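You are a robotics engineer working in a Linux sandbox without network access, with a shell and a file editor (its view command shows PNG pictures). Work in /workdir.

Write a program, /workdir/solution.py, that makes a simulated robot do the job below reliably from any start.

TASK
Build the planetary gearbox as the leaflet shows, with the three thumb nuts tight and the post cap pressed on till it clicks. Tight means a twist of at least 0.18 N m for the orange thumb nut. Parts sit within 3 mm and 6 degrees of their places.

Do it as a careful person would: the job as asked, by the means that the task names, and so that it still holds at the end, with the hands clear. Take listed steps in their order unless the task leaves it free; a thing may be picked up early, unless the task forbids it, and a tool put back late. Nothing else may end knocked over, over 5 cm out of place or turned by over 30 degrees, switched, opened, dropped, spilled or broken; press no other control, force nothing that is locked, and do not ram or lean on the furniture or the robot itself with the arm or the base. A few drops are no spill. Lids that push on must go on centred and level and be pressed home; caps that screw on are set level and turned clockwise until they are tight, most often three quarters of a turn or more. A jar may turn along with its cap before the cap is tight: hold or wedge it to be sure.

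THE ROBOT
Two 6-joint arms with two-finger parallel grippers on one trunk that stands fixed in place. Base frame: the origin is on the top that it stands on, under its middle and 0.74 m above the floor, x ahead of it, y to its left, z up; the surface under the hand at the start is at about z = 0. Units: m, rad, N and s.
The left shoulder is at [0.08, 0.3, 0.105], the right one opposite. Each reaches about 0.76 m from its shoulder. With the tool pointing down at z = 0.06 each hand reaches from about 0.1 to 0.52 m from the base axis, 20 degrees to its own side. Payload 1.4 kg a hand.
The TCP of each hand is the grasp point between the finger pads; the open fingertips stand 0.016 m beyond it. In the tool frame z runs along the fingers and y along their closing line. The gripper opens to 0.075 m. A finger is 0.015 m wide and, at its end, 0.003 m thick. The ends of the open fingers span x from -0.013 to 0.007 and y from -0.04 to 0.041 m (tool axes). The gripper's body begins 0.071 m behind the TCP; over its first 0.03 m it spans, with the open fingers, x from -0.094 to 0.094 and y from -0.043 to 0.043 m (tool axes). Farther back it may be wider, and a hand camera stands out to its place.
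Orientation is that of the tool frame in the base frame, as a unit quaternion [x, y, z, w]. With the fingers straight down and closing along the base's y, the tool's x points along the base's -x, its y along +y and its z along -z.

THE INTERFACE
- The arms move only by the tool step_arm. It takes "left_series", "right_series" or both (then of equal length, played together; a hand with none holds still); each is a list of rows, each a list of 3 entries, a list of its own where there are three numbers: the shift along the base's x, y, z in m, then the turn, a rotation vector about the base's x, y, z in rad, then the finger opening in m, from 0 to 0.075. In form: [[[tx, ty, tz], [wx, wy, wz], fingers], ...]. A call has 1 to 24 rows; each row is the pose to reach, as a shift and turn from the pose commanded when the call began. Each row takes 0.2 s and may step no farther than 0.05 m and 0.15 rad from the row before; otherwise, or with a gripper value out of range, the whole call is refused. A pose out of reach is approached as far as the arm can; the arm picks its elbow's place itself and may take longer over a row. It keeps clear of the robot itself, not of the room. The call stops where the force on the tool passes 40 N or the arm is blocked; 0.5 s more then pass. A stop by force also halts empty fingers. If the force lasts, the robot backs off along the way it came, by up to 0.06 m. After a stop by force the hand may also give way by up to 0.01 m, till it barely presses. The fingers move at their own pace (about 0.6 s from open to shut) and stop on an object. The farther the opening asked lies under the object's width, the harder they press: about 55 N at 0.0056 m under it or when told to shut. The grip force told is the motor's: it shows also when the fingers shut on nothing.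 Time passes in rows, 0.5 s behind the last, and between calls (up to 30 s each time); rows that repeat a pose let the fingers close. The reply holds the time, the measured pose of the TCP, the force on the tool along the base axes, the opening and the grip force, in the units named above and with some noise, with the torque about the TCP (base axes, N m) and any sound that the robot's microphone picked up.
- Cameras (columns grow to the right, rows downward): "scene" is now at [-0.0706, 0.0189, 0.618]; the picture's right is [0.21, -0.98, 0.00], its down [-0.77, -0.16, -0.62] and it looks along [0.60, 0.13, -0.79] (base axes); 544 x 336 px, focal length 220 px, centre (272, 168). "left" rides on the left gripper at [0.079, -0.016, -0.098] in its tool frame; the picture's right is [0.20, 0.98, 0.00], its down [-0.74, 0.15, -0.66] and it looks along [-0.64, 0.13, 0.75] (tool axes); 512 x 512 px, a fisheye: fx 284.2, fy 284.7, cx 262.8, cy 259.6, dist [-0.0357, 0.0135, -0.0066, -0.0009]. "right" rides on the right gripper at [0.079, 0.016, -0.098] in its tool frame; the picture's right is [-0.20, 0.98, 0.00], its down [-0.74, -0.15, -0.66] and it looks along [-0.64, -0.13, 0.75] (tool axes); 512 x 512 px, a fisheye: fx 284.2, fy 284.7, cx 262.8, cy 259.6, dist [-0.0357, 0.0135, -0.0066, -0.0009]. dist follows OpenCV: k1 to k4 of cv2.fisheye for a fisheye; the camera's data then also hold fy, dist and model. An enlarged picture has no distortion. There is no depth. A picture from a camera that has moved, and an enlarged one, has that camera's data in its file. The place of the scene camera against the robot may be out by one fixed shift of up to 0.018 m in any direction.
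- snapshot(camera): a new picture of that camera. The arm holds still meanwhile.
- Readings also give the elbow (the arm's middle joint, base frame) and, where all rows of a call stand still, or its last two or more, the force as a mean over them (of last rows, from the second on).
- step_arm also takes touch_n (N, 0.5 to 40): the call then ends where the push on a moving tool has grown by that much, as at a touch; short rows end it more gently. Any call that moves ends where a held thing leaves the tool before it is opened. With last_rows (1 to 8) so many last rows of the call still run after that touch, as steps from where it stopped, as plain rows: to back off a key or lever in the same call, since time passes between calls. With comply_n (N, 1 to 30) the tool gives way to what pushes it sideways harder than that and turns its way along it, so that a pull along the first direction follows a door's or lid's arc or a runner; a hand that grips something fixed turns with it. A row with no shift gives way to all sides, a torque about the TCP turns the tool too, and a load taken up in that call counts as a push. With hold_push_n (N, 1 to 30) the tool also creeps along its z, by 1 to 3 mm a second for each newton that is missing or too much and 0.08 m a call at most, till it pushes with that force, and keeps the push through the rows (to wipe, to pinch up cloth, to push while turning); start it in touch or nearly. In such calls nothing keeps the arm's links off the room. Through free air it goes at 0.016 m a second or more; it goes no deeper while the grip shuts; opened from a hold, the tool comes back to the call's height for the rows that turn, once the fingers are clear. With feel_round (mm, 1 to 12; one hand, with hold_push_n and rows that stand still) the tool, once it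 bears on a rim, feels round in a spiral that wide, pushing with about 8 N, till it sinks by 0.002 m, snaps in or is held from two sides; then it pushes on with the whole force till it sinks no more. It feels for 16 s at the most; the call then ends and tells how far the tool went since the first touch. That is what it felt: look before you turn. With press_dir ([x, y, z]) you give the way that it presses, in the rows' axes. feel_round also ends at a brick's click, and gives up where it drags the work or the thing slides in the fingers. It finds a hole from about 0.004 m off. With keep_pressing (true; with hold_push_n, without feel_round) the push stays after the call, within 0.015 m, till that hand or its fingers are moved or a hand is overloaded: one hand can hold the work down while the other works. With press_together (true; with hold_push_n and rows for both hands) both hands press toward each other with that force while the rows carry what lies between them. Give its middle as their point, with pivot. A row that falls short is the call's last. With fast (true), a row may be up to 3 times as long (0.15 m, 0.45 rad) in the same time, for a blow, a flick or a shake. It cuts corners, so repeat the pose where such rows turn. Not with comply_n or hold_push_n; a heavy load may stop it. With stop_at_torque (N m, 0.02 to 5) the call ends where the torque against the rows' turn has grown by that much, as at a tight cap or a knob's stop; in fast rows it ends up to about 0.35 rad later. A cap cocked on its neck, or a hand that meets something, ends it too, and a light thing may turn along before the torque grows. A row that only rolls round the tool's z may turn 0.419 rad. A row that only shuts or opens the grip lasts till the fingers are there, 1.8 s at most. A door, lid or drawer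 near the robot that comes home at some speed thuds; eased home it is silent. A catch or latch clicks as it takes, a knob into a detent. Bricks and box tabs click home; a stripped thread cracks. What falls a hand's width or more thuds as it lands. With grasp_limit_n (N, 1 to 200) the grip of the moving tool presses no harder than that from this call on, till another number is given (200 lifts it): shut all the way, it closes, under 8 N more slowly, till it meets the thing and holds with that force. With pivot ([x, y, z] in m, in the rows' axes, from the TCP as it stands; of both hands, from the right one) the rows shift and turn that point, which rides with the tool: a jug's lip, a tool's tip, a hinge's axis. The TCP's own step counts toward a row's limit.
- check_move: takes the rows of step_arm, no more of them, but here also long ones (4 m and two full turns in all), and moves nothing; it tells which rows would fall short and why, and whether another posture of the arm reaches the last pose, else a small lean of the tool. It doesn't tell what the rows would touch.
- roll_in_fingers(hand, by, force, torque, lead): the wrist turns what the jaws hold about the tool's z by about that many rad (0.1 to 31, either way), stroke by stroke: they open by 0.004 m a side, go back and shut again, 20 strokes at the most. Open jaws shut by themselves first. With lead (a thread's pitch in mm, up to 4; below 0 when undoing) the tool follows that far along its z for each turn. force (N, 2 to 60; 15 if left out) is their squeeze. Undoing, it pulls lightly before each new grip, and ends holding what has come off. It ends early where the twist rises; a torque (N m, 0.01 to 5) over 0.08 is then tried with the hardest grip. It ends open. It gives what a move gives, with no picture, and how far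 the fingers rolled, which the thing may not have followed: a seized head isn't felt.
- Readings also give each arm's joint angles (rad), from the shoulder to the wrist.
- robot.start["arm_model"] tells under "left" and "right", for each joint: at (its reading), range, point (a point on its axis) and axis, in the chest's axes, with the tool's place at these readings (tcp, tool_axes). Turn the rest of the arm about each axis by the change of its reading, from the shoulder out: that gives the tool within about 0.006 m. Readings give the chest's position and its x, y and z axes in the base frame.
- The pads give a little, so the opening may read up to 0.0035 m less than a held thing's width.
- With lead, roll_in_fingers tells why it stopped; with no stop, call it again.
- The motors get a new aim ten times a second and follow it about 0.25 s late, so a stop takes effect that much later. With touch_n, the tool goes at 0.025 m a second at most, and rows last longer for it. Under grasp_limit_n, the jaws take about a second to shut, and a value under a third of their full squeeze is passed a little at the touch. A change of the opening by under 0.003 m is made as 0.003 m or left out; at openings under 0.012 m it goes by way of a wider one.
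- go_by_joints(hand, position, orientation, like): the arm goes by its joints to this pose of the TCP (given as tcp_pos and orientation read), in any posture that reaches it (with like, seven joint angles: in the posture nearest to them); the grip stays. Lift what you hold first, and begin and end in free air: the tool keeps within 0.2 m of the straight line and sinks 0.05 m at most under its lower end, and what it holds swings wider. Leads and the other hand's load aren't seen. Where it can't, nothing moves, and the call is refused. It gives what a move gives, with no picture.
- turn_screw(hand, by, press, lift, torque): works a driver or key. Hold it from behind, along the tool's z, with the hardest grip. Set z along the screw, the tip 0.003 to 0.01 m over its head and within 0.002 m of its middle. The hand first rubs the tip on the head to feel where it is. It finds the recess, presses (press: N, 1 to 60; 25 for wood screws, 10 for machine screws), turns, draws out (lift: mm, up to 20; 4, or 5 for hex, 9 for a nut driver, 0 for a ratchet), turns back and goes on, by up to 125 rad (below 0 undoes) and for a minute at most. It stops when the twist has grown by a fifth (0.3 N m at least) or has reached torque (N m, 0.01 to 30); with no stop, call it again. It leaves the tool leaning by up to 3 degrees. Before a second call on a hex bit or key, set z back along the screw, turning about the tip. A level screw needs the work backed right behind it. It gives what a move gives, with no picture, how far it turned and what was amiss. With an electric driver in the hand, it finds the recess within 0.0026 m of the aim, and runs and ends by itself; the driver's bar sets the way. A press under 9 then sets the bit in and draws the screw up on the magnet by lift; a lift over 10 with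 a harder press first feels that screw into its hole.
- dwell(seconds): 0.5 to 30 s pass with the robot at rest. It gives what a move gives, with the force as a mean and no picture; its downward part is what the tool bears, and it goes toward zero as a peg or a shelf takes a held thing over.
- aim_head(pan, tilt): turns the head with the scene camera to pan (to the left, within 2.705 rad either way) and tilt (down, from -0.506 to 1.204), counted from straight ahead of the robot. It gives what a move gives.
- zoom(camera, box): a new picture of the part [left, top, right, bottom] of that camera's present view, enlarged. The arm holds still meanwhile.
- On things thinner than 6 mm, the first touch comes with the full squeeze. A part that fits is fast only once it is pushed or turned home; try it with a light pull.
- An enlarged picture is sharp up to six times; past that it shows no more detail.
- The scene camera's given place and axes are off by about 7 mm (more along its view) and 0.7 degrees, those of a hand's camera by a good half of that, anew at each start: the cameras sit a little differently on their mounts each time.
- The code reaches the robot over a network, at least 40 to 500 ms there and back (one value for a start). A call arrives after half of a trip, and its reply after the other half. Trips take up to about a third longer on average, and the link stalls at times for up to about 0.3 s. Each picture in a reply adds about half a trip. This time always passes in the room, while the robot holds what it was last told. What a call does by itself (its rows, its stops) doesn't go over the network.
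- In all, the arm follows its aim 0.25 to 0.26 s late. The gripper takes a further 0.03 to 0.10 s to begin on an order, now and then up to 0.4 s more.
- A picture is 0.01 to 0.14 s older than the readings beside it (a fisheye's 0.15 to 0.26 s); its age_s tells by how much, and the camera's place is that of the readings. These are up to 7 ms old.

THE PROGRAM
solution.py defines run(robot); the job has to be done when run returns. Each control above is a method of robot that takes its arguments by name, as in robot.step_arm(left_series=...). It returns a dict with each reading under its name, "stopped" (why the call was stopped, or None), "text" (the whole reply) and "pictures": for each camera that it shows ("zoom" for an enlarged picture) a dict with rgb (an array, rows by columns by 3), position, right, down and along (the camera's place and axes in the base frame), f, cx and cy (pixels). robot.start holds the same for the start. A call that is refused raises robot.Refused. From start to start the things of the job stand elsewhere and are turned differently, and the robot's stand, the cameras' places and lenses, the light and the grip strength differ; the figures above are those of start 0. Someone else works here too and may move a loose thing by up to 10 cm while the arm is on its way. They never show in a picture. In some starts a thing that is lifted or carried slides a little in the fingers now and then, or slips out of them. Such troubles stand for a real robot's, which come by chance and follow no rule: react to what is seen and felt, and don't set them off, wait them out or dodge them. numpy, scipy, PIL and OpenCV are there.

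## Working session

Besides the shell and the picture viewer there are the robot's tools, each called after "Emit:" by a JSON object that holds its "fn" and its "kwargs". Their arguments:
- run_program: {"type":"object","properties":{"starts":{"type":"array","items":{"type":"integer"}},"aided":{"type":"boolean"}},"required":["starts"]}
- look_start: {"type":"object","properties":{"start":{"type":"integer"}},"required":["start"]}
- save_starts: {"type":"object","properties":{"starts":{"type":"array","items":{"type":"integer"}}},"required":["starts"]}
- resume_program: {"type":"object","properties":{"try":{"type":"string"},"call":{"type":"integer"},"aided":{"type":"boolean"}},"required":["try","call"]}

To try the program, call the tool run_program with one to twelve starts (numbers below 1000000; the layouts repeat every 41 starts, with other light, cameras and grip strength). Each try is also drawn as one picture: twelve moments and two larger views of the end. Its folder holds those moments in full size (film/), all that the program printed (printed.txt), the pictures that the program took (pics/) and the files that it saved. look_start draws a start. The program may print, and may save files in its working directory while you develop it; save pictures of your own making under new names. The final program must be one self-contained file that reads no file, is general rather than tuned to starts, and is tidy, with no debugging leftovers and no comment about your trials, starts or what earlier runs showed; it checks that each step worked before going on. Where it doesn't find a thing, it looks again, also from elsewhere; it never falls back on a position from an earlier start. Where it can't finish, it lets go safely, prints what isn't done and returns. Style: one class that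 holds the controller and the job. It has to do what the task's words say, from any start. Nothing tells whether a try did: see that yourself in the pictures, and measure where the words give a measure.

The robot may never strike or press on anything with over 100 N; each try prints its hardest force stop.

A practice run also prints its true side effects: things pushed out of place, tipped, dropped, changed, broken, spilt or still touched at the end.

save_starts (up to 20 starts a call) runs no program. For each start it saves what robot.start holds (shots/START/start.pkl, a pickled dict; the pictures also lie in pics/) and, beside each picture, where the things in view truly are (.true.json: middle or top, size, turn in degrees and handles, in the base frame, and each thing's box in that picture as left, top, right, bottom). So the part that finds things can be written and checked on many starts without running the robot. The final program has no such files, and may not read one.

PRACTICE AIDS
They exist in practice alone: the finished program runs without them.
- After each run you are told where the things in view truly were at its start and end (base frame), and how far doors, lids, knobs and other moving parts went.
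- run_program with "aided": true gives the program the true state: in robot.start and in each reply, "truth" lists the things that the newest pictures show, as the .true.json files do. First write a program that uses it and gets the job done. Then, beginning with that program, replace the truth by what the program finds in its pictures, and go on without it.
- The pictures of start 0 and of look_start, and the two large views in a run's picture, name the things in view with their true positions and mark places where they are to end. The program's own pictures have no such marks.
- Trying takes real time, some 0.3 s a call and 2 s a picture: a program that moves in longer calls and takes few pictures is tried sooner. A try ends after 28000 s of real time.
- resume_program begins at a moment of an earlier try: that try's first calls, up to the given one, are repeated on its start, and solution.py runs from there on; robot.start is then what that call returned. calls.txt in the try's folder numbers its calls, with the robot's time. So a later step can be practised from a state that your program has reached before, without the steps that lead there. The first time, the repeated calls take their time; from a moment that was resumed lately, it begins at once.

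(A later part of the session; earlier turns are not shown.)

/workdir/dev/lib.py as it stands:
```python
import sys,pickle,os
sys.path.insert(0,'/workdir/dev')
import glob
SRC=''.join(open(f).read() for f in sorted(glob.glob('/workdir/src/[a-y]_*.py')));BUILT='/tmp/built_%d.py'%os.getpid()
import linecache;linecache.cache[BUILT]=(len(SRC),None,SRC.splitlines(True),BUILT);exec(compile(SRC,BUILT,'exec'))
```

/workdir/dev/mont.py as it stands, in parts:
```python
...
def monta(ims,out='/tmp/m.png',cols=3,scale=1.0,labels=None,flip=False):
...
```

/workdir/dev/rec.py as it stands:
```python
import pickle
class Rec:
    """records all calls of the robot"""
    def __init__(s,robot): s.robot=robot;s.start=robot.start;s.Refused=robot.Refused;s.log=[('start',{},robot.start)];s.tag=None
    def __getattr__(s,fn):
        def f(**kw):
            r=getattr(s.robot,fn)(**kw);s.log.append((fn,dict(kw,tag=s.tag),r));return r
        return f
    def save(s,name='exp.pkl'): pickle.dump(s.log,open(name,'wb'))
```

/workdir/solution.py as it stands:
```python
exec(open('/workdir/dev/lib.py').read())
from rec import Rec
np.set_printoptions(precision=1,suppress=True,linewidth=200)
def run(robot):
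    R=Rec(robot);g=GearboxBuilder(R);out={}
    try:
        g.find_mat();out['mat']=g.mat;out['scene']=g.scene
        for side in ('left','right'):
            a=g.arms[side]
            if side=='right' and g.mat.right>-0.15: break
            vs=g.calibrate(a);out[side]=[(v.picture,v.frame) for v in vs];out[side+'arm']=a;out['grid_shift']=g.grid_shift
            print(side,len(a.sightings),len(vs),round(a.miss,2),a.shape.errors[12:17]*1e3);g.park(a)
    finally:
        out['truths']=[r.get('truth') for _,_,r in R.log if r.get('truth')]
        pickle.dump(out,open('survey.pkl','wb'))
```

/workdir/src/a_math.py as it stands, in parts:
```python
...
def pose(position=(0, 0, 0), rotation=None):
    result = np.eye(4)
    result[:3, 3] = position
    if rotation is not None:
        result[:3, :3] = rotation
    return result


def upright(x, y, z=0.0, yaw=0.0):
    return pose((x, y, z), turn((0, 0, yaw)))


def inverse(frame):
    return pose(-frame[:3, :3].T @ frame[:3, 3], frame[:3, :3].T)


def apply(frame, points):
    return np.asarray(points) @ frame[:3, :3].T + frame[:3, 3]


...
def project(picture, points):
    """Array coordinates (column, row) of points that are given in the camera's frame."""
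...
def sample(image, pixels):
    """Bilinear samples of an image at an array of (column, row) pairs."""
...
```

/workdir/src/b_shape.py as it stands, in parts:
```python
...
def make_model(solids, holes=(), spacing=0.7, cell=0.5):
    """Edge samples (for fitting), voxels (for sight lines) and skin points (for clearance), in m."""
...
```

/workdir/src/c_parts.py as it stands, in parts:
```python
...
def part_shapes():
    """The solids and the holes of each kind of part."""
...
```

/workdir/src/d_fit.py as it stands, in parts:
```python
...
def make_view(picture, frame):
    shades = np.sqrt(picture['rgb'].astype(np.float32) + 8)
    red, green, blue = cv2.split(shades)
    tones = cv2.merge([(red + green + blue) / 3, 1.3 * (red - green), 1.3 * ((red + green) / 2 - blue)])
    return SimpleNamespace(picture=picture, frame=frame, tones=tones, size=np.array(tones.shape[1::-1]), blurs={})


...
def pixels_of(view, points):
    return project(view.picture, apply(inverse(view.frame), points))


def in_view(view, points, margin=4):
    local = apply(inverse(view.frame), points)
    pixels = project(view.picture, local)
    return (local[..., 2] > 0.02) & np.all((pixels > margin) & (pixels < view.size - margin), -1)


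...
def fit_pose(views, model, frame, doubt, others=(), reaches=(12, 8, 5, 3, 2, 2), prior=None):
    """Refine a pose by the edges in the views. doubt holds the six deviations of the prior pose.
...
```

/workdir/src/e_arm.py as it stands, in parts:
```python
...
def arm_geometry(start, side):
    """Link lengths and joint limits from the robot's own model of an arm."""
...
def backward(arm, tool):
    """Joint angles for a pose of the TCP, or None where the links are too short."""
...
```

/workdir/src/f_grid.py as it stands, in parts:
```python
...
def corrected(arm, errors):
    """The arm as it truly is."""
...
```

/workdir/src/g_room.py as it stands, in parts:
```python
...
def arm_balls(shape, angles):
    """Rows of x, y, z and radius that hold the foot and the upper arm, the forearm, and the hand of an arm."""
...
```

Emit:
{"fn": "run_program", "kwargs": {"starts": [41,45,46,47,49,52,54,55], "aided": true}}

```text
start 41: the program crashed; ended at 56 s after 35 calls; force stops 0; side effects: none; picture: runs/012_start41/film.png
truly, at the start (base frame, m): gearbox base middle [0.408, 0.011, 0.045], turned -179.0 degrees; sealed bearing middle [0.22, 0.308, 0.005], turned -121.0 degrees; planet carrier middle [0.286, 0.167, 0.016], turned -156.0 degrees; ring gear middle [0.396, 0.404, 0.024], turned 6.0 degrees; planet gear middle [0.433, 0.251, 0.014], turned 36.0 degrees; planet gear middle [0.074, 0.157, 0.014], turned 63.0 degrees; planet gear middle [0.247, 0.473, 0.014], turned -177.0 degrees; sun gear middle [0.15, -0.02, 0.025], turned -165.0 degrees; three-armed cover middle [0.331, -0.175, 0.004], turned -172.0 degrees; hand crank middle [0.343, 0.282, 0.018], turned 84.0 degrees; orange thumb nut middle [0.207, 0.027, 0.008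], turned -112.0 degrees; orange thumb nut middle [0.114, -0.171, 0.008], turned 164.0 degrees; orange thumb nut middle [0.185, 0.083, 0.008], turned 62.0 degrees; post cap middle [0.374, 0.212, 0.008], turned 122.0 degrees; driver module middle [0.395, -0.283, 0.019], turned -90.0 degrees; yellow fuse middle [0.395, -0.348, 0.017], turned -90.0 degrees
truly, at the end (base frame, m): gearbox base middle [0.408, 0.011, 0.045], turned -179.0 degrees; sealed bearing middle [0.22, 0.308, 0.005], turned -121.0 degrees; planet carrier middle [0.286, 0.167, 0.016], turned -156.0 degrees; ring gear middle [0.396, 0.404, 0.024], turned 6.0 degrees; planet gear middle [0.433, 0.251, 0.014], turned 36.0 degrees; planet gear middle [0.074, 0.157, 0.014], turned 63.0 degrees; planet gear middle [0.247, 0.473, 0.014], turned -177.0 degrees; sun gear middle [0.15, -0.02, 0.025], turned -165.0 degrees; three-armed cover middle [0.331, -0.175, 0.004], turned -172.0 degrees; hand crank middle [0.343, 0.282, 0.018], turned 84.0 degrees; orange thumb nut middle [0.207, 0.027, 0.008], turned -112.0 degrees; orange thumb nut middle [0.114, -0.171, 0.008], turned 164.0 degrees; orange thumb nut middle [0.185, 0.083, 0.008], turned 62.0 degrees; post cap middle [0.374, 0.212, 0.008], turned 122.0 degrees; driver module middle [0.245, -0.283, 0.019], turned -90.0 degrees; driver module middle [0.295, -0.283, 0.019], turned -90.0 degrees
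Traceback (most recent call last):
  File "solution.py", line 11, in run
    vs=g.calibrate(a);out[side]=[(v.picture,v.frame) for v in vs];out[side+'arm']=a;out['grid_shift']=g.grid_shift
  File "/tmp/built_2848.py", line 969, in calibrate
    self.travel(arm, angles)
    ~~~~~~~~~~~^^^^^^^^^^^^^
  File "/tmp/built_2848.py", line 887, in travel
    raise RuntimeError('the %s arm was stopped on its way' % arm.side)
RuntimeError: the left arm was stopped on its way

start 45: the program ran to its end; ended at 70 s after 42 calls; force stops 0; side effects: none; picture: runs/012_start45/film.png
truly, at the start (base frame, m): gearbox base middle [0.334, 0.249, 0.045], turned -92.0 degrees; sealed bearing middle [0.428, 0.403, 0.005], turned 50.0 degrees; planet carrier middle [0.467, 0.257, 0.016], turned -2.0 degrees; ring gear middle [0.463, 0.536, 0.024], turned -4.0 degrees; planet gear middle [0.181, 0.208, 0.014], turned -179.0 degrees; planet gear middle [0.184, 0.527, 0.014], turned 26.0 degrees; sun gear middle [0.324, -0.073, 0.025], turned 74.0 degrees; three-armed cover middle [0.469, 0.079, 0.004], turned -110.0 degrees; hand crank middle [0.231, 0.099, 0.018], turned -71.0 degrees; orange thumb nut middle [0.528, 0.19, 0.008], turned 138.0 degrees; orange thumb nut middle [0.205, 0.327, 0.008], turned -84.0 degrees; orange thumb nut middle [0.236, 0.022, 0.008], turned 155.0 degrees; post cap middle [0.377, 0.437, 0.008], turned -62.0 degrees; fan cover middle [0.46, -0.368, 0.034], turned -90.0 degrees; terminal plug middle [0.395, -0.198, 0.019], turned -90.0 degrees; yellow fuse middle [0.445, -0.198, 0.017], turned -90.0 degrees
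truly, at the end (base frame, m): gearbox base middle [0.334, 0.249, 0.045], turned -92.0 degrees; sealed bearing middle [0.428, 0.403, 0.005], turned 50.0 degrees; planet carrier middle [0.467, 0.257, 0.016], turned -2.0 degrees; ring gear middle [0.463, 0.536, 0.024], turned -4.0 degrees; planet gear middle [0.181, 0.208, 0.014], turned -179.0 degrees; planet gear middle [0.183, 0.413, 0.014], turned -112.0 degrees; planet gear middle [0.184, 0.527, 0.014], turned 26.0 degrees; sun gear middle [0.324, -0.073, 0.025], turned 74.0 degrees; three-armed cover middle [0.469, 0.079, 0.004], turned -110.0 degrees; hand crank middle [0.231, 0.099, 0.018], turned -71.0 degrees; orange thumb nut middle [0.528, 0.19, 0.008], turned 138.0 degrees; orange thumb nut middle [0.205, 0.327, 0.008], turned -84.0 degrees; orange thumb nut middle [0.236, 0.022, 0.008], turned 155.0 degrees; post cap middle [0.377, 0.437, 0.008], turned -62.0 degrees; controller base middle [0.31, -0.368, 0.025], turned -90.0 degrees; terminal plug middle [0.245, -0.198, 0.019], turned -90.0 degrees
left 11 12 0.6 [  0.    0.   -5.   -1.5 -19.6]

start 46: the program ran to its end; ended at 74 s after 43 calls; force stops 0; side effects: none; picture: runs/012_start46/film.png
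truly, at the start (base frame, m): gearbox base middle [0.31, 0.195, 0.045], turned -98.0 degrees; sealed bearing middle [0.291, 0.45, 0.005], turned 103.0 degrees; planet carrier middle [0.169, 0.268, 0.016], turned -108.0 degrees; ring gear middle [0.411, 0.421, 0.024], turned 86.0 degrees; planet gear middle [0.307, 0.54, 0.014], turned -11.0 degrees; planet gear middle [0.245, 0.394, 0.014], turned 166.0 degrees; planet gear middle [0.121, 0.505, 0.014], turned -114.0 degrees; sun gear middle [0.467, 0.211, 0.025], turned 153.0 degrees; three-armed cover middle [0.388, -0.064, 0.004], turned 157.0 degrees; hand crank middle [0.267, 0.019, 0.018], turned 103.0 degrees; orange thumb nut middle [0.26, -0.042, 0.008], turned -13.0 degrees; orange thumb nut middle [0.078, 0.158, 0.008], turned -107.0 degrees; orange thumb nut middle [0.452, 0.126, 0.008], turned 13.0 degrees; post cap middle [0.435, 0.296, 0.008], turned 36.0 degrees; yellow fuse middle [0.395, -0.248, 0.017], turned -90.0 degrees; radio module middle [0.445, -0.248, 0.024], turned -90.0 degrees
truly, at the end (base frame, m): gearbox base middle [0.31, 0.195, 0.045], turned -98.0 degrees; sealed bearing middle [0.291, 0.45, 0.005], turned 103.0 degrees; planet carrier middle [0.169, 0.268, 0.016], turned -108.0 degrees; ring gear middle [0.411, 0.421, 0.024], turned 86.0 degrees; planet gear middle [0.307, 0.54, 0.014], turned -11.0 degrees; planet gear middle [0.245, 0.394, 0.014], turned 166.0 degrees; planet gear middle [0.121, 0.505, 0.014], turned -114.0 degrees; sun gear middle [0.467, 0.211, 0.025], turned 153.0 degrees; three-armed cover middle [0.388, -0.064, 0.004], turned 157.0 degrees; hand crank middle [0.267, 0.019, 0.018], turned 103.0 degrees; orange thumb nut middle [0.26, -0.042, 0.008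], turned -13.0 degrees; orange thumb nut middle [0.078, 0.158, 0.008], turned -107.0 degrees; orange thumb nut middle [0.452, 0.126, 0.008], turned 13.0 degrees; post cap middle [0.435, 0.296, 0.008], turned 36.0 degrees; plug-in relay middle [0.295, -0.248, 0.019], turned -90.0 degrees; red fuse middle [0.245, -0.248, 0.017], turned -90.0 degrees
left 12 12 0.62 [  0.    0.   -5.   -0.7 -20.6]

start 47: the program ran to its end; ended at 121 s after 78 calls; force stops 0; side effects: none; picture: runs/012_start47/film.png
truly, at the start (base frame, m): gearbox base middle [0.294, 0.044, 0.045], turned -76.0 degrees; sealed bearing middle [0.155, 0.215, 0.005], turned -125.0 degrees; planet carrier middle [0.148, 0.005, 0.016], turned -105.0 degrees; ring gear middle [0.389, 0.27, 0.024], turned 88.0 degrees; planet gear middle [0.162, 0.127, 0.014], turned 82.0 degrees; planet gear middle [0.285, 0.318, 0.014], turned 77.0 degrees; planet gear middle [0.258, 0.237, 0.014], turned -27.0 degrees; sun gear middle [0.175, -0.102, 0.025], turned 158.0 degrees; three-armed cover middle [0.362, -0.215, 0.004], turned 43.0 degrees; hand crank middle [0.16, -0.194, 0.018], turned 158.0 degrees; orange thumb nut middle [0.155, -0.324, 0.008], turned 100.0 degrees; orange thumb nut middle [0.436, -0.053, 0.008], turned 125.0 degrees; orange thumb nut middle [0.244, -0.095, 0.008], turned 93.0 degrees; post cap middle [0.331, -0.087, 0.008], turned 28.0 degrees; driver module middle [0.395, -0.383, 0.019], turned -90.0 degrees; driver module middle [0.345, -0.383, 0.019], turned -90.0 degrees
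truly, at the end (base frame, m): gearbox base middle [0.294, 0.044, 0.045], turned -76.0 degrees; sealed bearing middle [0.155, 0.215, 0.005], turned -125.0 degrees; planet carrier middle [0.148, 0.005, 0.016], turned -105.0 degrees; ring gear middle [0.389, 0.27, 0.024], turned 88.0 degrees; planet gear middle [0.162, 0.127, 0.014], turned 82.0 degrees; planet gear middle [0.285, 0.318, 0.014], turned 77.0 degrees; planet gear middle [0.258, 0.237, 0.014], turned -27.0 degrees; sun gear middle [0.175, -0.102, 0.025], turned 158.0 degrees; three-armed cover middle [0.362, -0.215, 0.004], turned 43.0 degrees; hand crank middle [0.16, -0.194, 0.018], turned 158.0 degrees; orange thumb nut middle [0.155, -0.324, 0.008], turned 100.0 degrees; orange thumb nut middle [0.436, -0.053, 0.008], turned 125.0 degrees; orange thumb nut middle [0.244, -0.095, 0.008], turned 93.0 degrees; post cap middle [0.331, -0.087, 0.008], turned 28.0 degrees; driver module middle [0.245, -0.383, 0.019], turned -90.0 degrees; driver module middle [0.295, -0.383, 0.019], turned -90.0 degrees
left 12 12 0.48 [  0.    0.   -4.    0.9 -14. ]
right 12 12 0.61 [  3.8   0.4  -3.5  -4.5 -15.6]

start 49: the program ran to its end; ended at 138 s after 79 calls; force stops 0; side effects: none; picture: runs/012_start49/film.png
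truly, at the start (base frame, m): gearbox base middle [0.399, 0.025, 0.045], turned 125.0 degrees; sealed bearing middle [0.227, 0.358, 0.005], turned -52.0 degrees; planet carrier middle [0.317, 0.189, 0.016], turned 34.0 degrees; ring gear middle [0.468, 0.355, 0.024], turned 8.0 degrees; planet gear middle [0.438, 0.171, 0.014], turned -89.0 degrees; planet gear middle [0.202, 0.198, 0.014], turned 174.0 degrees; sun gear middle [0.13, 0.085, 0.025], turned -70.0 degrees; three-armed cover middle [0.423, -0.231, 0.004], turned 96.0 degrees; hand crank middle [0.215, 0.025, 0.018], turned -33.0 degrees; orange thumb nut middle [0.112, -0.057, 0.008], turned -148.0 degrees; orange thumb nut middle [0.242, -0.279, 0.008], turned -41.0 degrees; orange thumb nut middle [0.214, -0.213, 0.008], turned 8.0 degrees; post cap middle [0.325, 0.288, 0.008], turned 119.0 degrees; driver module middle [0.395, -0.333, 0.019], turned -90.0 degrees; driver module middle [0.445, -0.333, 0.019], turned -90.0 degrees; driver module middle [0.345, -0.333, 0.019], turned -90.0 degrees
truly, at the end (base frame, m): gearbox base middle [0.399, 0.025, 0.045], turned 125.0 degrees; sealed bearing middle [0.227, 0.358, 0.005], turned -52.0 degrees; planet carrier middle [0.317, 0.189, 0.016], turned 34.0 degrees; ring gear middle [0.468, 0.355, 0.024], turned 8.0 degrees; planet gear middle [0.438, 0.171, 0.014], turned -89.0 degrees; planet gear middle [0.126, 0.419, 0.014], turned -7.0 degrees; planet gear middle [0.202, 0.198, 0.014], turned 174.0 degrees; sun gear middle [0.13, 0.085, 0.025], turned -70.0 degrees; three-armed cover middle [0.423, -0.231, 0.004], turned 96.0 degrees; hand crank middle [0.215, 0.025, 0.018], turned -33.0 degrees; orange thumb nut middle [0.112, -0.057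, 0.008], turned -148.0 degrees; orange thumb nut middle [0.242, -0.279, 0.008], turned -41.0 degrees; orange thumb nut middle [0.214, -0.213, 0.008], turned 8.0 degrees; post cap middle [0.325, 0.288, 0.008], turned 119.0 degrees; driver module middle [0.245, -0.333, 0.019], turned -90.0 degrees; driver module middle [0.295, -0.333, 0.019], turned -90.0 degrees
left 12 12 0.77 [ 0.   0.  -1.2  2.1 -4.1]
right 11 12 0.7 [14.8 -1.4 -2.2 -6.3 -5. ]

start 52: the program ran to its end; ended at 92 s after 43 calls; force stops 0; side effects: none; picture: runs/012_start52/film.png
truly, at the start (base frame, m): gearbox base middle [0.432, 0.36, 0.045], turned 176.0 degrees; sealed bearing middle [0.228, 0.209, 0.005], turned -158.0 degrees; planet carrier middle [0.232, 0.489, 0.016], turned 86.0 degrees; ring gear middle [0.538, 0.572, 0.024], turned 164.0 degrees; planet gear middle [0.344, 0.211, 0.014], turned -78.0 degrees; planet gear middle [0.108, 0.5, 0.014], turned 129.0 degrees; planet gear middle [0.314, 0.482, 0.014], turned -58.0 degrees; sun gear middle [0.372, -0.081, 0.025], turned -3.0 degrees; three-armed cover middle [0.428, 0.086, 0.004], turned -83.0 degrees; hand crank middle [0.272, 0.086, 0.018], turned -72.0 degrees; orange thumb nut middle [0.126, 0.15, 0.008], turned -117.0 degrees; orange thumb nut middle [0.205, 0.151, 0.008], turned 119.0 degrees; orange thumb nut middle [0.439, 0.193, 0.008], turned 93.0 degrees; post cap middle [0.249, 0.349, 0.008], turned -80.0 degrees; fan cover middle [0.46, -0.368, 0.034], turned -90.0 degrees; terminal plug middle [0.395, -0.198, 0.019], turned -90.0 degrees
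truly, at the end (base frame, m): gearbox base middle [0.432, 0.36, 0.045], turned 176.0 degrees; sealed bearing middle [0.228, 0.209, 0.005], turned -158.0 degrees; planet carrier middle [0.232, 0.489, 0.016], turned 86.0 degrees; ring gear middle [0.538, 0.572, 0.024], turned 164.0 degrees; planet gear middle [0.344, 0.211, 0.014], turned -78.0 degrees; planet gear middle [0.108, 0.5, 0.014], turned 129.0 degrees; planet gear middle [0.314, 0.482, 0.014], turned -58.0 degrees; sun gear middle [0.372, -0.081, 0.025], turned -3.0 degrees; three-armed cover middle [0.428, 0.086, 0.004], turned -83.0 degrees; hand crank middle [0.272, 0.086, 0.018], turned -72.0 degrees; orange thumb nut middle [0.126, 0.15, 0.008], turned -117.0 degrees; orange thumb nut middle [0.205, 0.151, 0.008], turned 119.0 degrees; orange thumb nut middle [0.439, 0.193, 0.008], turned 93.0 degrees; post cap middle [0.249, 0.349, 0.008], turned -80.0 degrees; controller base middle [0.31, -0.368, 0.025], turned -90.0 degrees; terminal plug middle [0.245, -0.198, 0.019], turned -90.0 degrees
left 10 12 0.41 [  0.    0.   -4.    2.7 -21.4]

start 54: the program ran to its end; ended at 137 s after 79 calls; force stops 0; side effects: none; picture: runs/012_start54/film.png
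truly, at the start (base frame, m): gearbox base middle [0.33, 0.089, 0.045], turned -92.0 degrees; sealed bearing middle [0.478, -0.025, 0.005], turned 177.0 degrees; planet carrier middle [0.157, 0.204, 0.016], turned -51.0 degrees; ring gear middle [0.438, 0.357, 0.024], turned 3.0 degrees; planet gear middle [0.485, 0.243, 0.014], turned -143.0 degrees; planet gear middle [0.324, 0.415, 0.014], turned -7.0 degrees; sun gear middle [0.242, -0.032, 0.025], turned 134.0 degrees; three-armed cover middle [0.366, -0.072, 0.004], turned -14.0 degrees; hand crank middle [0.272, -0.225, 0.018], turned 118.0 degrees; orange thumb nut middle [0.465, 0.069, 0.008], turned -59.0 degrees; orange thumb nut middle [0.18, -0.007, 0.008], turned -112.0 degrees; orange thumb nut middle [0.096, -0.016, 0.008], turned 88.0 degrees; post cap middle [0.237, 0.198, 0.008], turned 119.0 degrees; driver module middle [0.395, -0.333, 0.019], turned -90.0 degrees; driver module middle [0.445, -0.333, 0.019], turned -90.0 degrees; driver module middle [0.345, -0.333, 0.019], turned -90.0 degrees
truly, at the end (base frame, m): gearbox base middle [0.33, 0.089, 0.045], turned -92.0 degrees; sealed bearing middle [0.478, -0.025, 0.005], turned 177.0 degrees; planet carrier middle [0.157, 0.204, 0.016], turned -51.0 degrees; ring gear middle [0.438, 0.357, 0.024], turned 3.0 degrees; planet gear middle [0.184, 0.358, 0.014], turned 32.0 degrees; planet gear middle [0.485, 0.243, 0.014], turned -143.0 degrees; planet gear middle [0.324, 0.415, 0.014], turned -7.0 degrees; sun gear middle [0.242, -0.032, 0.025], turned 134.0 degrees; three-armed cover middle [0.366, -0.072, 0.004], turned -14.0 degrees; hand crank middle [0.272, -0.225, 0.018], turned 118.0 degrees; orange thumb nut middle [0.465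, 0.069, 0.008], turned -59.0 degrees; orange thumb nut middle [0.18, -0.007, 0.008], turned -112.0 degrees; orange thumb nut middle [0.096, -0.016, 0.008], turned 88.0 degrees; post cap middle [0.237, 0.198, 0.008], turned 119.0 degrees; driver module middle [0.245, -0.333, 0.019], turned -90.0 degrees; driver module middle [0.295, -0.333, 0.019], turned -90.0 degrees
left 12 12 0.59 [  0.    0.   -4.3   2.5 -19.4]
right 11 12 0.71 [ -6.2  -1.8  -2.   -1.6 -16.8]

start 55: the program ran to its end; ended at 90 s after 43 calls; force stops 0; side effects: none; picture: runs/012_start55/film.png
truly, at the start (base frame, m): gearbox base middle [0.322, 0.262, 0.045], turned 176.0 degrees; sealed bearing middle [0.101, 0.501, 0.005], turned 20.0 degrees; planet carrier middle [0.275, 0.446, 0.016], turned 37.0 degrees; ring gear middle [0.432, 0.489, 0.024], turned -21.0 degrees; planet gear middle [0.433, 0.353, 0.014], turned -161.0 degrees; planet gear middle [0.175, 0.413, 0.014], turned -164.0 degrees; planet gear middle [0.206, 0.592, 0.014], turned 28.0 degrees; sun gear middle [0.188, 0.349, 0.025], turned 178.0 degrees; three-armed cover middle [0.457, 0.076, 0.004], turned -83.0 degrees; hand crank middle [0.154, 0.115, 0.018], turned -86.0 degrees; orange thumb nut middle [0.146, 0.224, 0.008], turned 150.0 degrees; orange thumb nut middle [0.159, 0.051, 0.008], turned -104.0 degrees; orange thumb nut middle [0.31, 0.096, 0.008], turned 31.0 degrees; post cap middle [0.496, 0.315, 0.008], turned -135.0 degrees; fan cover middle [0.46, -0.368, 0.034], turned -90.0 degrees; terminal plug middle [0.395, -0.198, 0.019], turned -90.0 degrees
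truly, at the end (base frame, m): gearbox base middle [0.322, 0.262, 0.045], turned 176.0 degrees; sealed bearing middle [0.101, 0.501, 0.005], turned 20.0 degrees; planet carrier middle [0.275, 0.446, 0.016], turned 37.0 degrees; ring gear middle [0.432, 0.489, 0.024], turned -21.0 degrees; planet gear middle [0.433, 0.353, 0.014], turned -161.0 degrees; planet gear middle [0.175, 0.413, 0.014], turned -164.0 degrees; planet gear middle [0.206, 0.592, 0.014], turned 28.0 degrees; sun gear middle [0.188, 0.349, 0.025], turned 178.0 degrees; three-armed cover middle [0.457, 0.076, 0.004], turned -83.0 degrees; hand crank middle [0.154, 0.115, 0.018], turned -86.0 degrees; orange thumb nut middle [0.146, 0.224, 0.008], turned 150.0 degrees; orange thumb nut middle [0.159, 0.051, 0.008], turned -104.0 degrees; orange thumb nut middle [0.31, 0.096, 0.008], turned 31.0 degrees; post cap middle [0.496, 0.315, 0.008], turned -135.0 degrees; controller base middle [0.31, -0.368, 0.025], turned -90.0 degrees; terminal plug middle [0.245, -0.198, 0.019], turned -90.0 degrees
left 12 12 0.54 [  0.    0.   -3.7  -1.1 -14.7]
```

View /workdir/runs/012_start41/film.png

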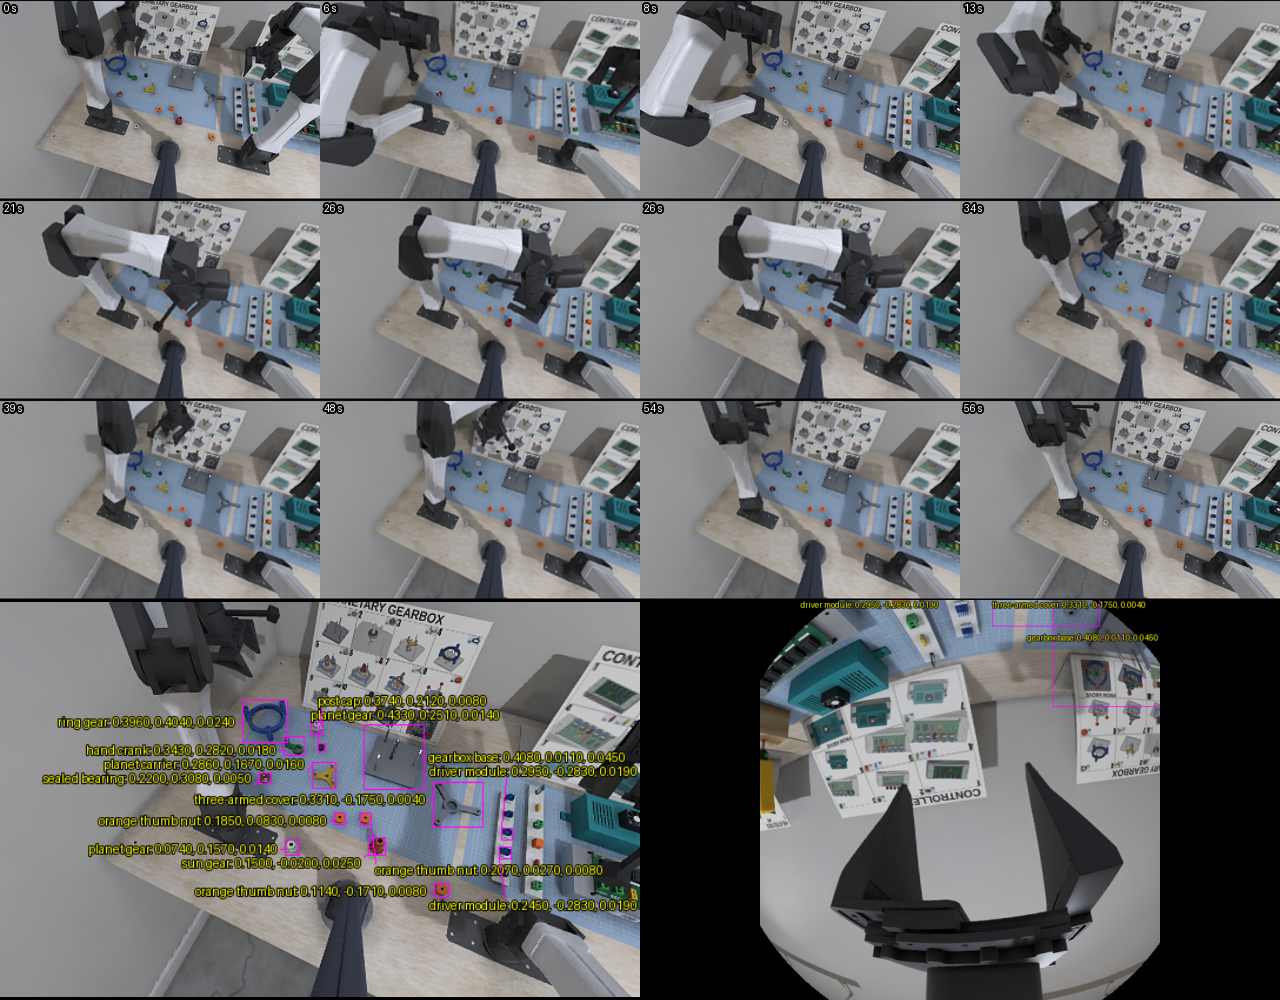

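```bash
cd /workdir; python - <<'E'
s=open('solution.py').read()
s=s.replace("    finally:\n","    finally:\n        for fn,kw,r in R.log:\n            if r.get('stopped'): print(fn,r['stopped'],r['text'][:900],np.array(kw['left_series'][-1][:2]),len(kw['left_series']),g.arms['left'].angles)\n")
open('solution.py','w').write(s)
E
```

```text
(no output)
```

Emit:
{"fn": "run_program", "kwargs": {"starts": [41], "aided": true}}

```text
start 41: the program crashed; ended at 56 s after 35 calls; force stops 0; side effects: none; picture: runs/013_start41/film.png
truly, at the start (base frame, m): gearbox base middle [0.408, 0.011, 0.045], turned -179.0 degrees; sealed bearing middle [0.22, 0.308, 0.005], turned -121.0 degrees; planet carrier middle [0.286, 0.167, 0.016], turned -156.0 degrees; ring gear middle [0.396, 0.404, 0.024], turned 6.0 degrees; planet gear middle [0.433, 0.251, 0.014], turned 36.0 degrees; planet gear middle [0.074, 0.157, 0.014], turned 63.0 degrees; planet gear middle [0.247, 0.473, 0.014], turned -177.0 degrees; sun gear middle [0.15, -0.02, 0.025], turned -165.0 degrees; three-armed cover middle [0.331, -0.175, 0.004], turned -172.0 degrees; hand crank middle [0.343, 0.282, 0.018], turned 84.0 degrees; orange thumb nut middle [0.207, 0.027, 0.008], turned -112.0 degrees; orange thumb nut middle [0.114, -0.171, 0.008], turned 164.0 degrees; orange thumb nut middle [0.185, 0.083, 0.008], turned 62.0 degrees; post cap middle [0.374, 0.212, 0.008], turned 122.0 degrees; driver module middle [0.395, -0.283, 0.019], turned -90.0 degrees; yellow fuse middle [0.395, -0.348, 0.017], turned -90.0 degrees
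truly, at the end (base frame, m): gearbox base middle [0.408, 0.011, 0.045], turned -179.0 degrees; sealed bearing middle [0.22, 0.308, 0.005], turned -121.0 degrees; planet carrier middle [0.286, 0.167, 0.016], turned -156.0 degrees; ring gear middle [0.396, 0.404, 0.024], turned 6.0 degrees; planet gear middle [0.433, 0.251, 0.014], turned 36.0 degrees; planet gear middle [0.074, 0.157, 0.014], turned 63.0 degrees; planet gear middle [0.247, 0.473, 0.014], turned -177.0 degrees; sun gear middle [0.15, -0.02, 0.025], turned -165.0 degrees; three-armed cover middle [0.331, -0.175, 0.004], turned -172.0 degrees; hand crank middle [0.343, 0.282, 0.018], turned 84.0 degrees; orange thumb nut middle [0.207, 0.027, 0.008], turned -112.0 degrees; orange thumb nut middle [0.114, -0.171, 0.008], turned 164.0 degrees; orange thumb nut middle [0.185, 0.083, 0.008], turned 62.0 degrees; post cap middle [0.374, 0.212, 0.008], turned 122.0 degrees; driver module middle [0.245, -0.283, 0.019], turned -90.0 degrees; driver module middle [0.295, -0.283, 0.019], turned -90.0 degrees
step_arm stopped in row 6 (left hand): the arm was blocked; the commanded pose is now the measured one t: 55.5
left_tcp_pos: [0.4443, 0.4271, 0.1693]
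left_orientation: [0.784, -0.613, 0.097, -0.022]
left_wrist_force: [-1.6, -1.8, -0.2]
left_moment: [-0.01, 0.03, -0.03]
left_width: 0.0749
left_finger_force: 0.1
left_joint angles: [-0.49, 0.456, 0.0, 1.122, 1.443, 1.41, 1.333]
left_elbow: [0.18, 0.3641, 0.3419]
right_tcp_pos: [0.2706, -0.2999, 0.2487]
right_orientation: [0.0, 0.914, -0.001, 0.406]
right_wrist_force: [-0.1, 0.1, -0.5]
right_moment: [0.02, 0.0, 0.0]
right_width: 0.0749
right_finger_force: 0.0
right_joint angles: [0.003, -0.702, 0.0, 1.943, 1.065, 1.576, 0.002]
right_elbow: [-0.0902, -0.3009, 0.3071]
left joints allow a turn about the tool's z of: [0.698, -0.524]
the left forearm leant on something, up to 19 N
chest position: [-0.0, 0.0002, 0.105]
chest axes: [[1.0, 0.0001, 0.0], [-0.0001, 1.0, 0.0], [0.0, 0.0, 1.0]]
head pan, tilt: [0.4, 1.052]
stops so far: 1
stopped in row  [[-0.2 -0.   0. ]
 [ 0.7 -0.4 -2.3]] 24 [ 0.5  0.5  0.9  1.7  0.2 -1.3]
Traceback (most recent call last):
  File "solution.py", line 11, in run
    vs=g.calibrate(a);out[side]=[(v.picture,v.frame) for v in vs];out[side+'arm']=a;out['grid_shift']=g.grid_shift
  File "/tmp/built_2982.py", line 969, in calibrate
    self.travel(arm, angles)
    ~~~~~~~~~~~^^^^^^^^^^^^^
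  File "/tmp/built_2982.py", line 887, in travel
    raise RuntimeError('the %s arm was stopped on its way' % arm.side)
RuntimeError: the left arm was stopped on its way
```

```bash
cd /workdir; cat > /tmp/v.py <<'E'
exec(open('/workdir/dev/lib.py').read())
np.set_printoptions(precision=3,suppress=True)
d=pickle.load(open('runs/013_start41/survey.pkl','rb'))
print(d['mat'])
st=pickle.load(open('shots/0/start.pkl','rb'))
n=arm_geometry(st,'left');sh=corrected(n,np.zeros(25))
q=backward(n,pose([0.4443, 0.4271, 0.1693],Rotation.from_quat([0.784, -0.613, 0.097, -0.022]).as_matrix()))
print(q,n.low,n.high)
u,f,h=arm_balls(sh,q);print(f);print(h)
E
python /tmp/v.py; python dev/mont.py /tmp/m.png 2 1.4 runs/013_start41/film/11_56s.png runs/013_start41/film/10_54s.png  runs/013_start41/pics/038_left.png runs/013_start41/pics/005_scene.png
```

```text
namespace(near=np.float64(0.17200000000000001), far=np.float64(0.512), left=np.float64(0.45600000000000074), right=np.float64(-0.18399999999999928))
[ 0.49   0.454  0.885  1.683  0.159 -1.334] [-3.019 -1.536 -0.205 -1.296 -1.536 -2.059] [2.583 2.059 2.814 1.776 1.536 2.059]
[[0.171 0.359 0.386 0.048]
 [0.208 0.379 0.388 0.047]
 [0.246 0.399 0.391 0.046]
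 [0.284 0.419 0.393 0.045]
 [0.321 0.439 0.395 0.044]
 [0.359 0.459 0.398 0.043]
 [0.397 0.479 0.4   0.042]]
[[0.461 0.514 0.335 0.04 ]
 [0.404 0.484 0.327 0.04 ]
 [0.414 0.479 0.277 0.034]
 [0.405 0.483 0.326 0.038]
 [0.387 0.491 0.227 0.034]
 [0.444 0.506 0.236 0.034]
 [0.397 0.442 0.229 0.032]
 [0.459 0.458 0.239 0.032]
 [0.436 0.444 0.192 0.036]
 [0.444 0.427 0.169 0.02 ]
 [0.431 0.403 0.291 0.022]
 [0.429 0.346 0.289 0.022]
 [0.46  0.354 0.294 0.022]]Traceback (most recent call last):
  File "/workdir/dev/mont.py", line 15, in <module>
    mont(sys.argv[4:],sys.argv[1],int(sys.argv[2]),float(sys.argv[3]))
    ~~~~^^^^^^^^^^^^^^^^^^^^^^^^^^^^^^^^^^^^^^^^^^^^^^^^^^^^^^^^^^^^^^
  File "/workdir/dev/mont.py", line 4, in mont
    ims=[Image.open(f).convert('RGB') for f in files]
         ~~~~~~~~~~^^^
    fp = builtins.open(filename, "rb")
FileNotFoundError: [Errno 2] No such file or directory: 'runs/013_start41/film/10_54s.png'
```

```bash
cd /workdir; ls runs/013_start41/film; python dev/mont.py /tmp/m.png 2 1.2 $(ls runs/013_start41/film/11*) runs/013_start41/pics/005_scene.png runs/013_start41/pics/038_left.png runs/013_start41/pics/034_left.png
```

```text
00_0s.png
01_6s.png
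02_8s.png
03_13s.png
04_21s.png
05_26s.png
06_26s.png
07_34s.png
08_39s.png
09_47s.png
10_53s.png
11_56s.png
```

View /tmp/m.png

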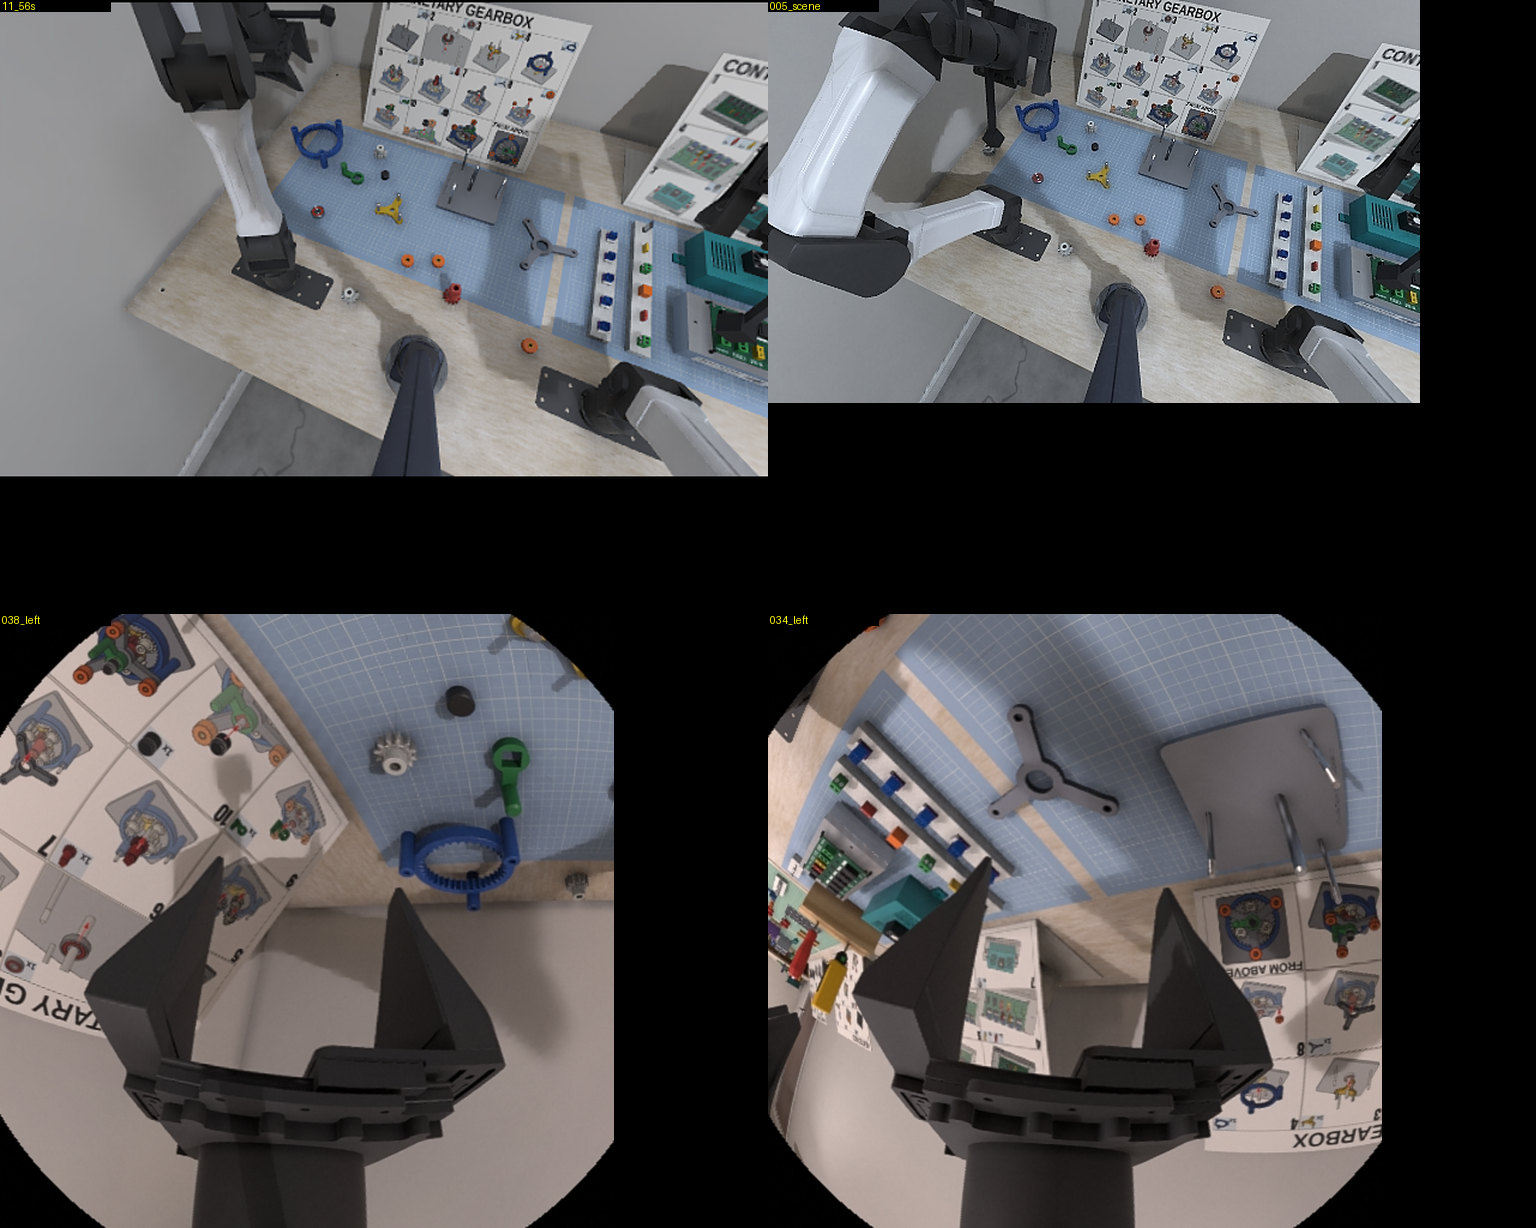

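```bash
cd /workdir; cat > /tmp/v.py <<'E'
exec(open('/workdir/dev/lib.py').read())
from mont import monta
ims=[];lab=[]
for f in ['013_start41','011_start1','011_start2','011_start3','012_start46','012_start49']:
    d=pickle.load(open(f'runs/{f}/survey.pkl','rb'));sc=d['scene'];m=d['mat']
    pair=[]
    for z,xs in ((0,np.arange(0.75,-0.2,-0.002)),(-0.74,np.arange(0.1,-0.45,-0.002))):
        ys=m.left+np.arange(0.3,-0.2,-0.002)
        g=np.stack(np.broadcast_arrays(xs[:,None],ys,z),-1)
        im=sample(sc.blank['rgb'],project(sc.blank,apply(inverse(sc.frame),g))).copy()
        for k in (0,0.05,0.1,0.15,0.2): im[::6,int((0.3-k)/0.002)]=(255,0,0)
        pair.append(im)
    ims.append(np.concatenate(pair));lab.append(f+' %.3f'%m.left)
monta(ims,cols=6,labels=lab)
E
python /tmp/v.py
```

```text
(no output)
```

View /tmp/m.png

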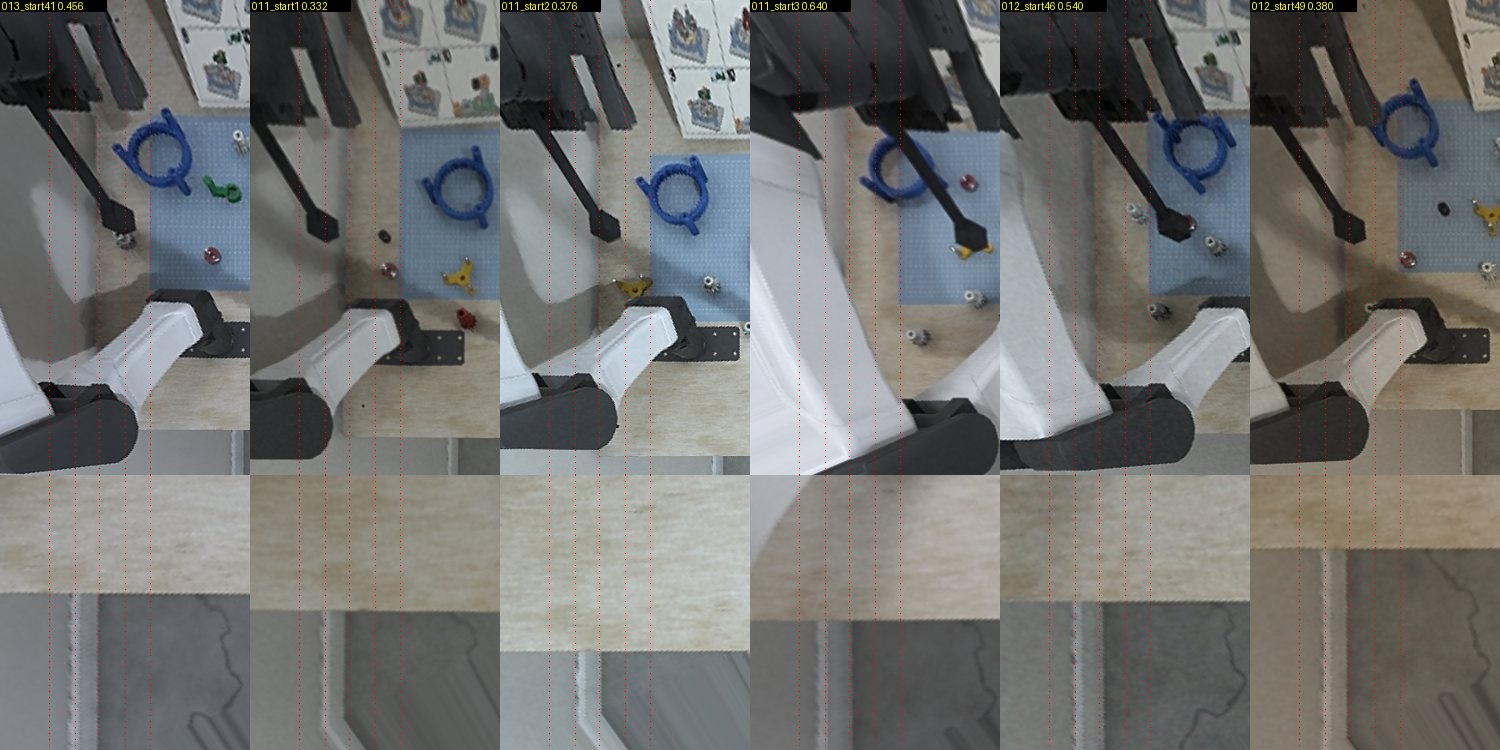

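```bash
cd /workdir
cat > dev/mkset.py <<'E'
exec(open('/workdir/dev/lib.py').read())
NAMES={'gearbox base':'base','sealed bearing':'bearing','planet carrier':'carrier','ring gear':'ring','planet gear':'planet','sun gear':'sun','three-armed cover':'cover','hand crank':'crank','orange thumb nut':'nut','post cap':'cap'}
OFF={'carrier':(0,7.5),'ring':(0,-8),'cover':(0,-15.5),'crank':(-13.5,0),'base':(0,-9)}
def true_pose(t):
    k=NAMES[t['name']];yaw=np.radians(t['yaw'])
    return k,upright(*t['centre'][:2],0,yaw)@pose(np.r_[OFF.get(k,(0,0)),0]*MM)
if __name__=='__main__':
    models={k:make_model(*v) for k,v in part_shapes().items()}
    out={}
    for f in sorted(glob.glob('runs/01[12]_*/survey.pkl')):
        d=pickle.load(open(f,'rb'))
        if 'left' not in d: continue
        tr=[]
        for T in d.get('truths') or [d['truth']]:
            for t in T:
                if t['name'] in NAMES:
                    k,p=true_pose(t)
                    if not any(k==k2 and np.linalg.norm(p[:3,3]-p2[:3,3])<0.01 for k2,p2 in tr): tr.append((k,p))
        views=[make_view(*v) for v in d['left']]
        sh=np.stack(np.meshgrid(np.arange(-30,31,1.5),np.arange(-30,31,1.5),0),-1).reshape(-1,3)*MM
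        sc=np.zeros(len(sh))
        for v in views:
            sat=np.linalg.norm(v.tones[...,1:]-np.median(v.tones[...,1:],(0,1)),axis=2)
            for k,p in tr:
                if k in('nut','sun','crank','carrier') and in_view(v,p[:3,3],30):
                    pts=apply(p,models[k].skin[::97]);sc+=sample(sat,pixels_of(v,pts+sh[:,None])).mean(1)
        s=sh[np.argmax(sc)];parts=[]
        for k,p in tr:
            p=pose(s)@p
            q,c=fit_pose(views,models[k],p,[.005,.005,1e-6,1e-6,1e-6,.03],reaches=(5,3,2,2))
            parts.append((k,q))
        print(f,s*1e3,len(tr),np.round([np.linalg.norm(q[:3,3]-p[:3,3]-s)*1e3 for (k,p),(k,q) in zip(tr,parts)],1))
        out[f.split('/')[1]]=dict(parts=parts,mat=d['mat'],**{k:d[k] for k in ('left','right','leftarm','rightarm') if k in d})
    pickle.dump(out,open('data/surveys.pkl','wb'))
E
time python dev/mkset.py
```

```text
runs/011_start1/survey.pkl [-3.  -1.5  0. ] 14 [1.9 0.4 1.1 2.2 0.2 2.3 0.6 0.2 2.4 3.7 3.6 3.5 2.8 4. ]
runs/011_start10/survey.pkl [-6. -3.  0.] 13 [2.9 2.7 2.7 2.1 0.2 0.8 2.  3.4 2.8 3.  3.4 3.5 3. ]
runs/011_start2/survey.pkl [ 1.5 -3.   0. ] 13 [2.  1.4 0.3 0.8 0.5 0.3 2.3 3.6 3.8 4.3 4.8 4.6 3.5]
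runs/011_start3/survey.pkl [12.   1.5  0. ] 14 [2.9 0.1 2.8 2.3 0.8 1.3 1.4 0.8 2.9 3.1 3.2 3.4 3.3 2.2]
runs/012_start45/survey.pkl [-4.5  1.5  0. ] 14 [1.8 0.8 2.6 2.7 0.2 0.2 1.6 3.4 3.1 3.8 3.7 3.4 3.6 0.3]
runs/012_start46/survey.pkl [ 0. -3.  0.] 14 [3.4 0.7 2.9 2.7 0.4 1.5 0.9 1.3 2.7 2.7 2.6 3.6 3.4 3. ]
runs/012_start47/survey.pkl [-1.5 -7.5  0. ] 14 [1.8 0.1 0.3 0.7 0.3 0.2 0.4 0.9 6.3 4.8 6.  5.6 2.  5.7]
runs/012_start49/survey.pkl [-1.5 -4.5  0. ] 14 [3.1 0.5 2.9 3.3 0.3 0.5 1.5 2.7 3.3 3.4 2.4 3.  2.9 0.9]
runs/012_start52/survey.pkl [ 0. -3.  0.] 14 [2.  1.9 1.8 0.9 1.3 1.5 1.3 0.6 1.3 1.4 1.8 1.3 1.3 1.2]
runs/012_start54/survey.pkl [-6.  -4.5  0. ] 14 [2.1 1.5 1.6 2.7 1.2 1.7 1.3 1.7 0.5 2.3 1.  2.4 2.  1.5]
runs/012_start55/survey.pkl [1.5 0.  0. ] 14 [1.4 0.9 1.1 1.1 0.7 1.4 0.9 0.9 1.3 1.8 1.3 1.5 1.3 1. ]
real	0m29.697s
user	0m29.584s
sys	0m0.400s
```

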